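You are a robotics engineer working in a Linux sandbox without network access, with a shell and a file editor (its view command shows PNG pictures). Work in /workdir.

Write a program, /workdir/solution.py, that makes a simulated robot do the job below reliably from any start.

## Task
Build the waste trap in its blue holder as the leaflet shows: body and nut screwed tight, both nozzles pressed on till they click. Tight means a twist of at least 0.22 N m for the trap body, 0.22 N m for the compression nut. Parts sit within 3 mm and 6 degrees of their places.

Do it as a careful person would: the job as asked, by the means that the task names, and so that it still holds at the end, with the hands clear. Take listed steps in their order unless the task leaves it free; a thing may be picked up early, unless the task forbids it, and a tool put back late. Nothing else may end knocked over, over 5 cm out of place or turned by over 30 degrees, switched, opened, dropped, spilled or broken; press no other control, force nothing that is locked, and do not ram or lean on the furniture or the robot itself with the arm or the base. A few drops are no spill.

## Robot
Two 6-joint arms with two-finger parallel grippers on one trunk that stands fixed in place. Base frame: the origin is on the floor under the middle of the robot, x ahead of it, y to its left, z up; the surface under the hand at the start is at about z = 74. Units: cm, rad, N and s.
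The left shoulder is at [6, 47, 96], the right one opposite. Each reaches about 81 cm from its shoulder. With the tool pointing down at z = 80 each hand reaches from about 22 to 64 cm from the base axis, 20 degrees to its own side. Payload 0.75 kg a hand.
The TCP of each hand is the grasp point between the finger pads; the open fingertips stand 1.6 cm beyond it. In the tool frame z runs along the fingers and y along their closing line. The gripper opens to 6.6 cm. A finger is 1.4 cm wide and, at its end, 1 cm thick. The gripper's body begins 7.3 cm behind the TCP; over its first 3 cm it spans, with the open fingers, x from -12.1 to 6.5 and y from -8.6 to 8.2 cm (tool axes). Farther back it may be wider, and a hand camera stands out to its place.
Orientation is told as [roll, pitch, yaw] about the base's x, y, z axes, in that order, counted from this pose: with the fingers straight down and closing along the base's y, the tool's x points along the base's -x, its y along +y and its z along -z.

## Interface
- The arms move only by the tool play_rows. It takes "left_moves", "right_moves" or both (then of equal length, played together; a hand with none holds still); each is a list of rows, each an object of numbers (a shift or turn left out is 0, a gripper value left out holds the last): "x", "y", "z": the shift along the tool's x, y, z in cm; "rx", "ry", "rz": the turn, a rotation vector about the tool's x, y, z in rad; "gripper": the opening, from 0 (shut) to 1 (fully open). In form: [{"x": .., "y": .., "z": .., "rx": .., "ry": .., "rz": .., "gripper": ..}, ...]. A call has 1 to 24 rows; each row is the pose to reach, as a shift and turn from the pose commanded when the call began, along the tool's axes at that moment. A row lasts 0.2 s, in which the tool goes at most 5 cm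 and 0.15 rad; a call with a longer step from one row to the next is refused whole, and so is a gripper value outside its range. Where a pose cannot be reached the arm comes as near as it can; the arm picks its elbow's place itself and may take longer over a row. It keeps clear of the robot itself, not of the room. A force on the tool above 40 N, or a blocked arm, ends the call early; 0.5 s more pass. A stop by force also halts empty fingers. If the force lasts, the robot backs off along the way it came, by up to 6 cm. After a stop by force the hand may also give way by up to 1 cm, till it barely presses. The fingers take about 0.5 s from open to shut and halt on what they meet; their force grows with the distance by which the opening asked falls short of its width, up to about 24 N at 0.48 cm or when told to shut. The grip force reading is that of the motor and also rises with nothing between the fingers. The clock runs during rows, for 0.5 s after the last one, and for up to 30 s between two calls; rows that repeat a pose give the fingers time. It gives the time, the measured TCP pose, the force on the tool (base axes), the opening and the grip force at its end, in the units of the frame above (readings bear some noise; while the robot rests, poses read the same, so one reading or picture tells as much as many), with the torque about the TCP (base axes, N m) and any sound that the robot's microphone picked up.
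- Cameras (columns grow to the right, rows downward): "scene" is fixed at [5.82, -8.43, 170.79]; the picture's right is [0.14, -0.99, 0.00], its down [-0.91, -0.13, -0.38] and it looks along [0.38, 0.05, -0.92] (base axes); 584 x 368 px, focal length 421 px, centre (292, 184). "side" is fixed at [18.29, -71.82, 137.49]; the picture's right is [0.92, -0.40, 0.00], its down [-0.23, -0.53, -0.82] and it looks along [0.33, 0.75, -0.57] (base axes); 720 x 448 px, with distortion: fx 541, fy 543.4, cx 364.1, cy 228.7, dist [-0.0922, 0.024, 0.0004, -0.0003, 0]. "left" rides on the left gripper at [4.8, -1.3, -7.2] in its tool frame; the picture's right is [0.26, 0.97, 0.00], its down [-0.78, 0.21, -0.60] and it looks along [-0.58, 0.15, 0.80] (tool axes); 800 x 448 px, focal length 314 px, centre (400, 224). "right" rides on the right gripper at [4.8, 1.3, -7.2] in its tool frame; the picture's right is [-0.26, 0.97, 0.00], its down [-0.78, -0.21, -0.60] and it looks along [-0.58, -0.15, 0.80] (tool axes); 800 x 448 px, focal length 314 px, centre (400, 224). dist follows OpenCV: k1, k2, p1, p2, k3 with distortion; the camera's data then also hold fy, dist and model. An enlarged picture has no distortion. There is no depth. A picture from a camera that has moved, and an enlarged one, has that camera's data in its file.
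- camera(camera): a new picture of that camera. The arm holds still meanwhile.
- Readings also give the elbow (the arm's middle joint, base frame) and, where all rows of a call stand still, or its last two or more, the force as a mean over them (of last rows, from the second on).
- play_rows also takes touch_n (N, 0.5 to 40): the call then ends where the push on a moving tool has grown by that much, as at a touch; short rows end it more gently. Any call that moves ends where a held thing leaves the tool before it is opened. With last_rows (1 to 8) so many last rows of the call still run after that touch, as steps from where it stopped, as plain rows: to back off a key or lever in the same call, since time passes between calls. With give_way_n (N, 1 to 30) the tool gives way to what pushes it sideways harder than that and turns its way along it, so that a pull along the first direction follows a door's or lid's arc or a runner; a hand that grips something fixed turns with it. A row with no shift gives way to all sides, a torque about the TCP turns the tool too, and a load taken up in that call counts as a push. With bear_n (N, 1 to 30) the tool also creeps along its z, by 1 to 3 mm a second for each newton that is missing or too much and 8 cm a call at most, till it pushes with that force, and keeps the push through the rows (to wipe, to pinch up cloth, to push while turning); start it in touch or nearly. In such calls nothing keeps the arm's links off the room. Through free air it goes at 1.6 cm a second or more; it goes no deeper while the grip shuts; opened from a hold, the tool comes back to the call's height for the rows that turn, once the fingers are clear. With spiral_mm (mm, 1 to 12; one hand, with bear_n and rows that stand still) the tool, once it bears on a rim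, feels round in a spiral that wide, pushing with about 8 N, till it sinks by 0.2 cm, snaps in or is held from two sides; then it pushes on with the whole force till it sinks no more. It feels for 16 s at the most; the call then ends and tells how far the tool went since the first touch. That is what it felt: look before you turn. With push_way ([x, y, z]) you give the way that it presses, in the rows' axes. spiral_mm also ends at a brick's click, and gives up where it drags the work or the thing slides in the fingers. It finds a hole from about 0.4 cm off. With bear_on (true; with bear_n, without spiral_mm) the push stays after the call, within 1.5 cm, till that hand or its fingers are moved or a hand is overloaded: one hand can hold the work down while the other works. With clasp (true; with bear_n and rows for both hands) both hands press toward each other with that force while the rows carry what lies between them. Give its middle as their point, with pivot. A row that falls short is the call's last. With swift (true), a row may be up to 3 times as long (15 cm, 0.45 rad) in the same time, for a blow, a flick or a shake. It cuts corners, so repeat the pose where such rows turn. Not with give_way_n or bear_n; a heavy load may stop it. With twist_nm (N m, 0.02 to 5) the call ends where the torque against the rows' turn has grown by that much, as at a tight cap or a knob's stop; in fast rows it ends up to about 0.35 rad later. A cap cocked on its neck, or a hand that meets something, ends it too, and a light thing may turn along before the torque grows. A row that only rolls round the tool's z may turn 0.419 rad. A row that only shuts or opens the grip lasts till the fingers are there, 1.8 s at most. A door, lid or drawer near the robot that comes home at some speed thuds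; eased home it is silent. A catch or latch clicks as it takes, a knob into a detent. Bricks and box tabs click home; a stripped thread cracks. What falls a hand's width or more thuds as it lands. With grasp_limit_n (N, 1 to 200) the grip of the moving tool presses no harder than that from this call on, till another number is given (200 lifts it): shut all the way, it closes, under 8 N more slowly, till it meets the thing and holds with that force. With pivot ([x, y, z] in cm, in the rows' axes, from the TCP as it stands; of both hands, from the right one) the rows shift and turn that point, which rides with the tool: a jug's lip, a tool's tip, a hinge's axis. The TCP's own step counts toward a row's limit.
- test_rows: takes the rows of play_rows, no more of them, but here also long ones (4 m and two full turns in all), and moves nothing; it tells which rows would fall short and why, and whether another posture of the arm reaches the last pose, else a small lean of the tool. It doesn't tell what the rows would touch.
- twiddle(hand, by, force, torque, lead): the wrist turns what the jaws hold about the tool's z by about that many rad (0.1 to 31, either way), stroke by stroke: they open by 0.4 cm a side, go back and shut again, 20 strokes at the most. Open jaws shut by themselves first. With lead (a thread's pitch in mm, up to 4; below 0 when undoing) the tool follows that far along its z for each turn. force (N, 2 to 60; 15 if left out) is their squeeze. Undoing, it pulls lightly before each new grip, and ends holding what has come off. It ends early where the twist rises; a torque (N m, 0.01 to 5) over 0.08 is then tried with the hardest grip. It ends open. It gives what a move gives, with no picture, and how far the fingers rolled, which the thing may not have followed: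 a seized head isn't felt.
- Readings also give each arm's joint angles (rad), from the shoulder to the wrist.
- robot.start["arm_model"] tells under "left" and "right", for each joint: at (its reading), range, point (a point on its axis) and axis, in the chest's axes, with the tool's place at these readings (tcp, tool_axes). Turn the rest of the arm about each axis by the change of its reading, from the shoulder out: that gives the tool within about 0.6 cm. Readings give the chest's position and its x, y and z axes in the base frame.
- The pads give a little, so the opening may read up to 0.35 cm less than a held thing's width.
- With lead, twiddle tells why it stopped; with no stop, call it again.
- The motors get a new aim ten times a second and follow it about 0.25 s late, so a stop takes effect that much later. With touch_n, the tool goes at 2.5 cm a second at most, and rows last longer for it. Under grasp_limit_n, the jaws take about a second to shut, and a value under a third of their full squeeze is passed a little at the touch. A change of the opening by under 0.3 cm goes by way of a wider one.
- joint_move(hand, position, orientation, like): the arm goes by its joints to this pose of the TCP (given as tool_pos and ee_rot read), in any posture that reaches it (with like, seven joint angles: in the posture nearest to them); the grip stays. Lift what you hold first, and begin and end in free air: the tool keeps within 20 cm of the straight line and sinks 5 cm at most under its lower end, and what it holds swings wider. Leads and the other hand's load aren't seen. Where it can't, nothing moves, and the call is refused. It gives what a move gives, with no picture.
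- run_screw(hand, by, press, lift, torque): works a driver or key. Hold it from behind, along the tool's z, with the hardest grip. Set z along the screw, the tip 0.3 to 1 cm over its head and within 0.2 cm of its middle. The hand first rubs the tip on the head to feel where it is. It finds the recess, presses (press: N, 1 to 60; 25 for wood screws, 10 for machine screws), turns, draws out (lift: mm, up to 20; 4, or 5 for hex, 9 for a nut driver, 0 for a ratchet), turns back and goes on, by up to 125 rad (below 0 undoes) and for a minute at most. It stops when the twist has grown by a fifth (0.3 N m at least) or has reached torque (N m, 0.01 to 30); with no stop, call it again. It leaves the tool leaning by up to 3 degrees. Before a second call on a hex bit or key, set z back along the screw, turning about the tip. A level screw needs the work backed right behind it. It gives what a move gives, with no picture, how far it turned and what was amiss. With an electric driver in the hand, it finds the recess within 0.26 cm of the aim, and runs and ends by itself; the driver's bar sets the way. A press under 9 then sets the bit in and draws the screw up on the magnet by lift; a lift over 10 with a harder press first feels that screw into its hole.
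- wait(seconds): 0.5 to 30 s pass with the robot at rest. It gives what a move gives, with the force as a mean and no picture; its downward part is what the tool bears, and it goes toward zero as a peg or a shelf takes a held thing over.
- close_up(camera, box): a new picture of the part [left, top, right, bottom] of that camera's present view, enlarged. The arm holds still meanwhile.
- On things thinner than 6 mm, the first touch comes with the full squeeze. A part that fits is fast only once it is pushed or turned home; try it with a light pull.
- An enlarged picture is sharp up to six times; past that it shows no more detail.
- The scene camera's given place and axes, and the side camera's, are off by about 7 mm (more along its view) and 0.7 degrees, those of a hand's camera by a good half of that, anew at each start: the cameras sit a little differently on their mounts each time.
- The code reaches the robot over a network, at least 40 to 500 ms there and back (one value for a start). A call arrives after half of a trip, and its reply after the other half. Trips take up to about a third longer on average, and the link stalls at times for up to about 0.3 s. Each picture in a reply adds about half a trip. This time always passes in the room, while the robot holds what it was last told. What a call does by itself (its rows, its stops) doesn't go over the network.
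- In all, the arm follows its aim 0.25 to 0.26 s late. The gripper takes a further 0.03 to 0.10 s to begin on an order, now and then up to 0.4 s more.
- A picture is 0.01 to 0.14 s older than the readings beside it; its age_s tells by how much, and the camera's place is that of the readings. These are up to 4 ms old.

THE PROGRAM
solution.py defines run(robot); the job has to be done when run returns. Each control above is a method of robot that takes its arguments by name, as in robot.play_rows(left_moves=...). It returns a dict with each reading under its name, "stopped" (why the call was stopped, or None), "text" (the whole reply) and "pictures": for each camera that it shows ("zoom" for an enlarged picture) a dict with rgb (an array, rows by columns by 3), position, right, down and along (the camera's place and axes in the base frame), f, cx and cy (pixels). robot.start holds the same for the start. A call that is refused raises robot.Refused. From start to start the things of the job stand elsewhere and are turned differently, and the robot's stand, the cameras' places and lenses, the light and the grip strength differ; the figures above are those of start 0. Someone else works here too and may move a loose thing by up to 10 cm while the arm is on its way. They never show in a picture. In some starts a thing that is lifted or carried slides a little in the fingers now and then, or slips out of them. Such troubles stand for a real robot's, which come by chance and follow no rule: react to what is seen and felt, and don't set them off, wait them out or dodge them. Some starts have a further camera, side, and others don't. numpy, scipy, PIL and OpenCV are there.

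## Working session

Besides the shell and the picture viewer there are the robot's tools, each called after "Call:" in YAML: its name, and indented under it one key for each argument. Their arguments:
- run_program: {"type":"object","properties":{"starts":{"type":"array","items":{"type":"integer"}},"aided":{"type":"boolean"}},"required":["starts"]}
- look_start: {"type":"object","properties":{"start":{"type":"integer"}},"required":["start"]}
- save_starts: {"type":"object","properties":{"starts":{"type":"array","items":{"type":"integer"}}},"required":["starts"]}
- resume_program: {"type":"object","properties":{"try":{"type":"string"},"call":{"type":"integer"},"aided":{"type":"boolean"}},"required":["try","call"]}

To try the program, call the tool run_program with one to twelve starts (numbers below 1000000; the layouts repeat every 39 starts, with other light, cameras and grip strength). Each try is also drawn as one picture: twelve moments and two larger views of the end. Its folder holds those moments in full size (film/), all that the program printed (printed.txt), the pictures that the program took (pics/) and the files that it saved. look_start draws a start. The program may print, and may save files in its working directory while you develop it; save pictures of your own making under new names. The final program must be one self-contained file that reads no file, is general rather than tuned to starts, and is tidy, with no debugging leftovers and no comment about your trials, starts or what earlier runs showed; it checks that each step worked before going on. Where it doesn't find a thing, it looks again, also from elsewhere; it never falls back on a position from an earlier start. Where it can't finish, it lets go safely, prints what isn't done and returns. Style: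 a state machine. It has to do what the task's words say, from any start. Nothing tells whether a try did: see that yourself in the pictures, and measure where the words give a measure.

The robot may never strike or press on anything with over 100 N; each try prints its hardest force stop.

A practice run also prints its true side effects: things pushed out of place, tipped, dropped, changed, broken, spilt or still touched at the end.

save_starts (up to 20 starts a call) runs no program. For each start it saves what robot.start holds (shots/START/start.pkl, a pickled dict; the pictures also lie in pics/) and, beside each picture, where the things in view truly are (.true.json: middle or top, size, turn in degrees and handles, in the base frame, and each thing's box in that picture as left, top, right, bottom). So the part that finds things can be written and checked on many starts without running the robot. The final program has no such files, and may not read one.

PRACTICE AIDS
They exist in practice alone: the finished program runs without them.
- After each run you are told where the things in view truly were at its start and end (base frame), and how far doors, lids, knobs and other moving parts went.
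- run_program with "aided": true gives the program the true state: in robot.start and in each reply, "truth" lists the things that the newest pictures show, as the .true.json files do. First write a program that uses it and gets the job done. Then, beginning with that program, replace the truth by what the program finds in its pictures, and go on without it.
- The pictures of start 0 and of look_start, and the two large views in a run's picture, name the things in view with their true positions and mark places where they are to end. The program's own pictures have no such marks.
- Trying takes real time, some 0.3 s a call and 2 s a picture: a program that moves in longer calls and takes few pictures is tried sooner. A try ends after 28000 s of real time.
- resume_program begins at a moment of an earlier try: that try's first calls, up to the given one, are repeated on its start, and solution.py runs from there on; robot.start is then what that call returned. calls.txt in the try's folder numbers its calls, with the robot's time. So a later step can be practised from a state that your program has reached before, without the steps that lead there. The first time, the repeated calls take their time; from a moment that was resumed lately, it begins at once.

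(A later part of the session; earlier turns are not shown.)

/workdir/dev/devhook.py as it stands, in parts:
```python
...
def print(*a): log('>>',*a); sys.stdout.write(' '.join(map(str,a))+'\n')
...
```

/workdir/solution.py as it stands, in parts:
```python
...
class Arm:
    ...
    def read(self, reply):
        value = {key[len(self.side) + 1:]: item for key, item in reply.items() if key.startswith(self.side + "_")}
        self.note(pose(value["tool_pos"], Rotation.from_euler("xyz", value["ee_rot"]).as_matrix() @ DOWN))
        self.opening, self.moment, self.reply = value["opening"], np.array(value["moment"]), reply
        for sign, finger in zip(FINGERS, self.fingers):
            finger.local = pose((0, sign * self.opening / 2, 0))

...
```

View /tmp/m.png

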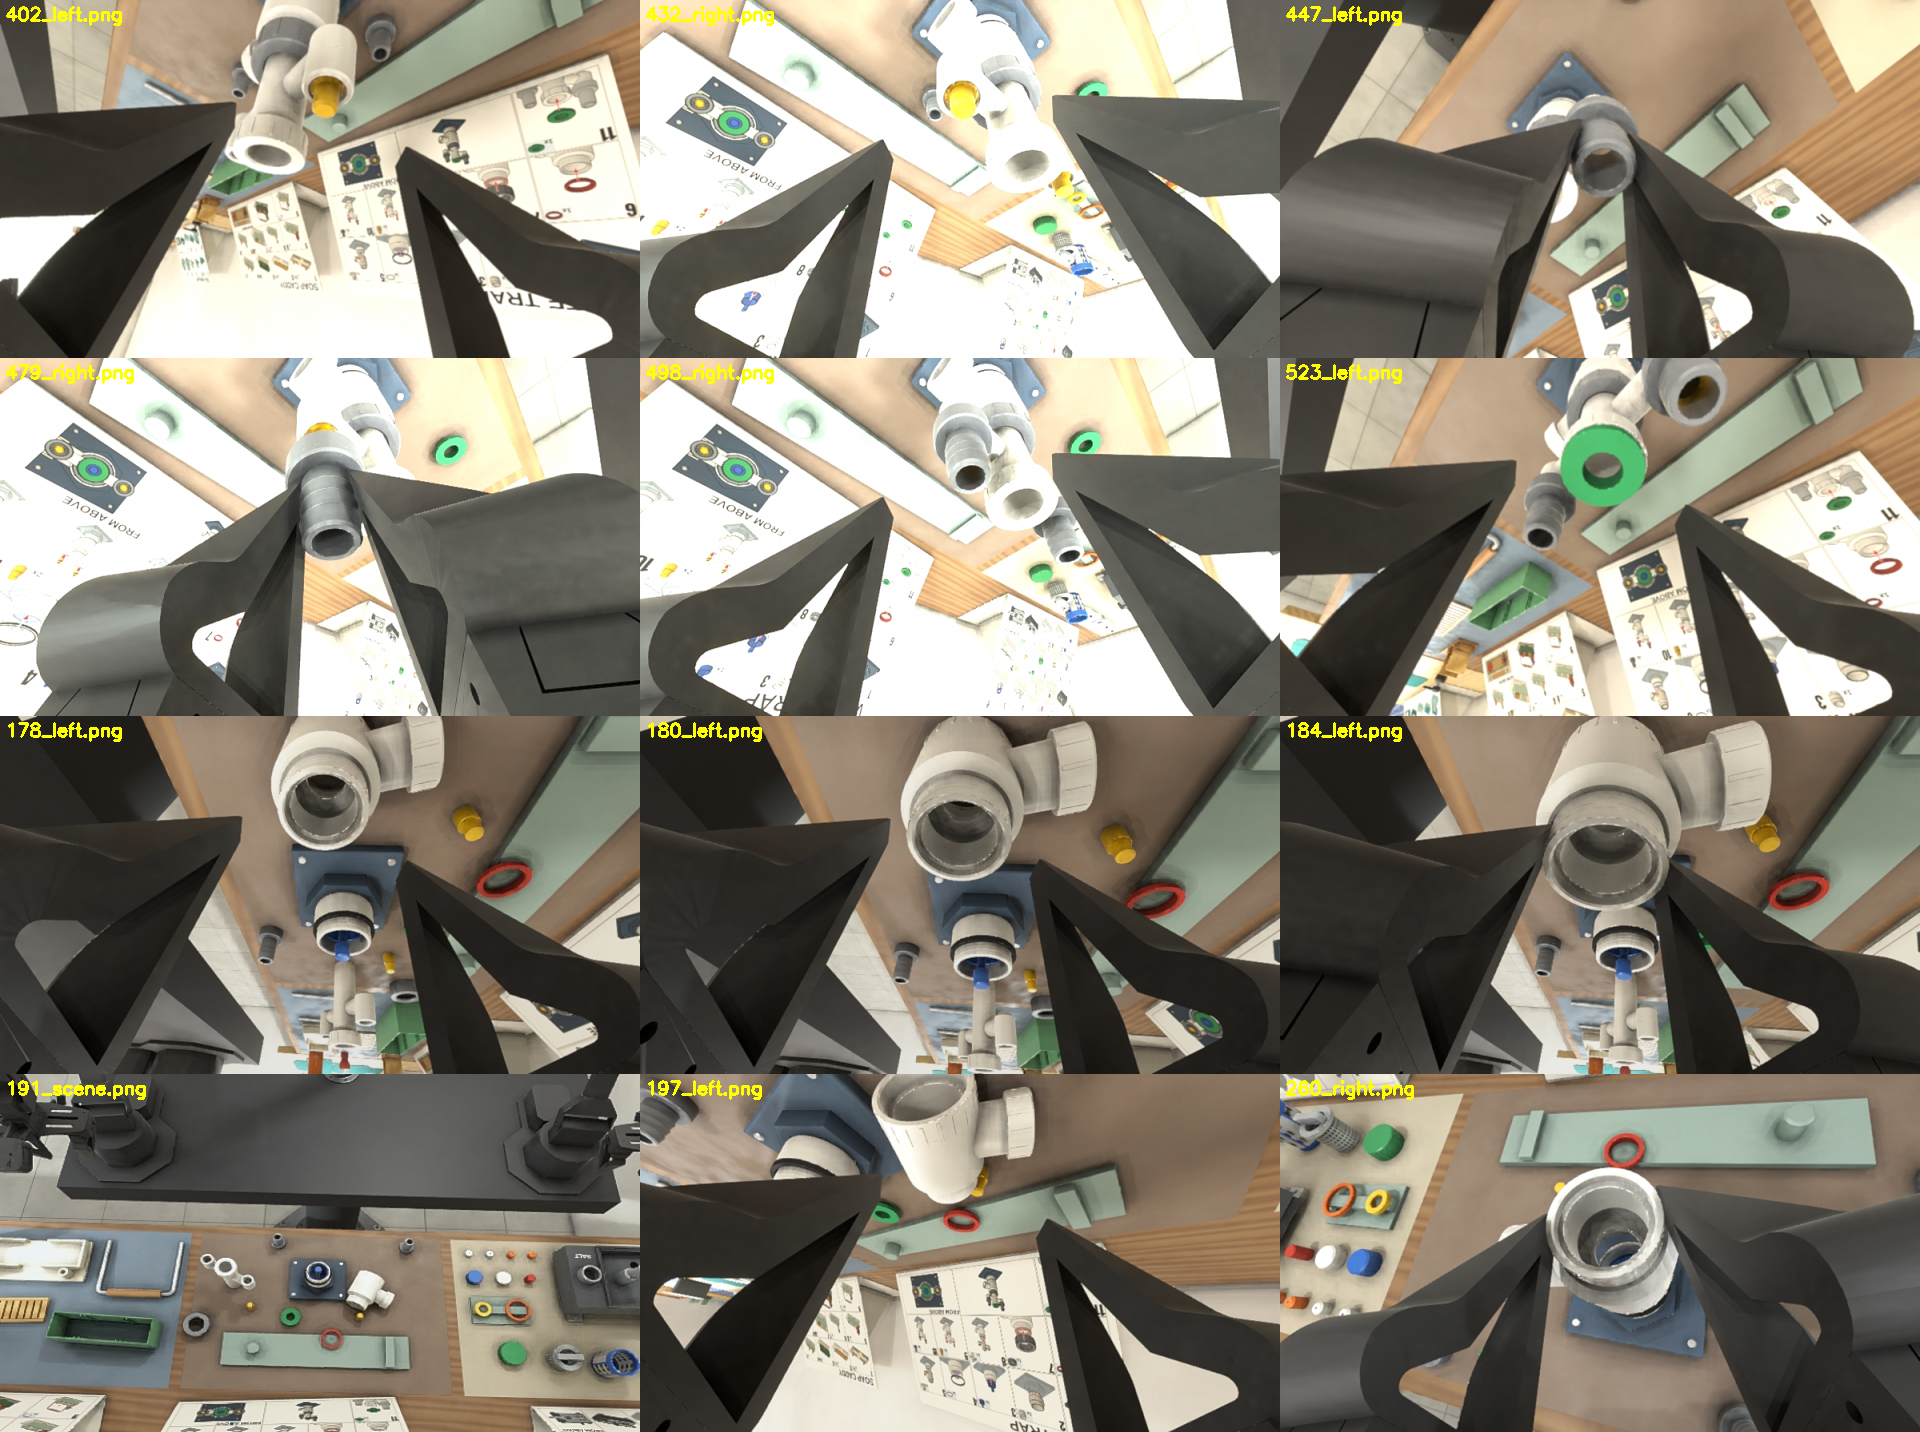

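```bash
cd /workdir; cmp solution.py runs/054_start418/solution.py && cmp solution.py dev/bak/l/solution.py && echo "delivered file = tallied file"; grep -nE "open\(|pickle|truth|DEV|TWIST|imwrite" solution.py; grep -nE "^(import|from) " solution.py; grep -n "print(" solution.py; python3 -c "import ast;ast.parse(open('solution.py').read());print('parses')"
```

```text
delivered file = tallied file
5:import functools
6:import itertools
8:import cv2
9:import numpy as np
10:from scipy import ndimage
11:from scipy.spatial import ConvexHull
12:from scipy.spatial.transform import Rotation
1739:        print(f"Setback: {reason}")
2223:        print("Not done: " + ", ".join(step.name for step in self.steps) if self.steps else "The trap is built.")
parses
```

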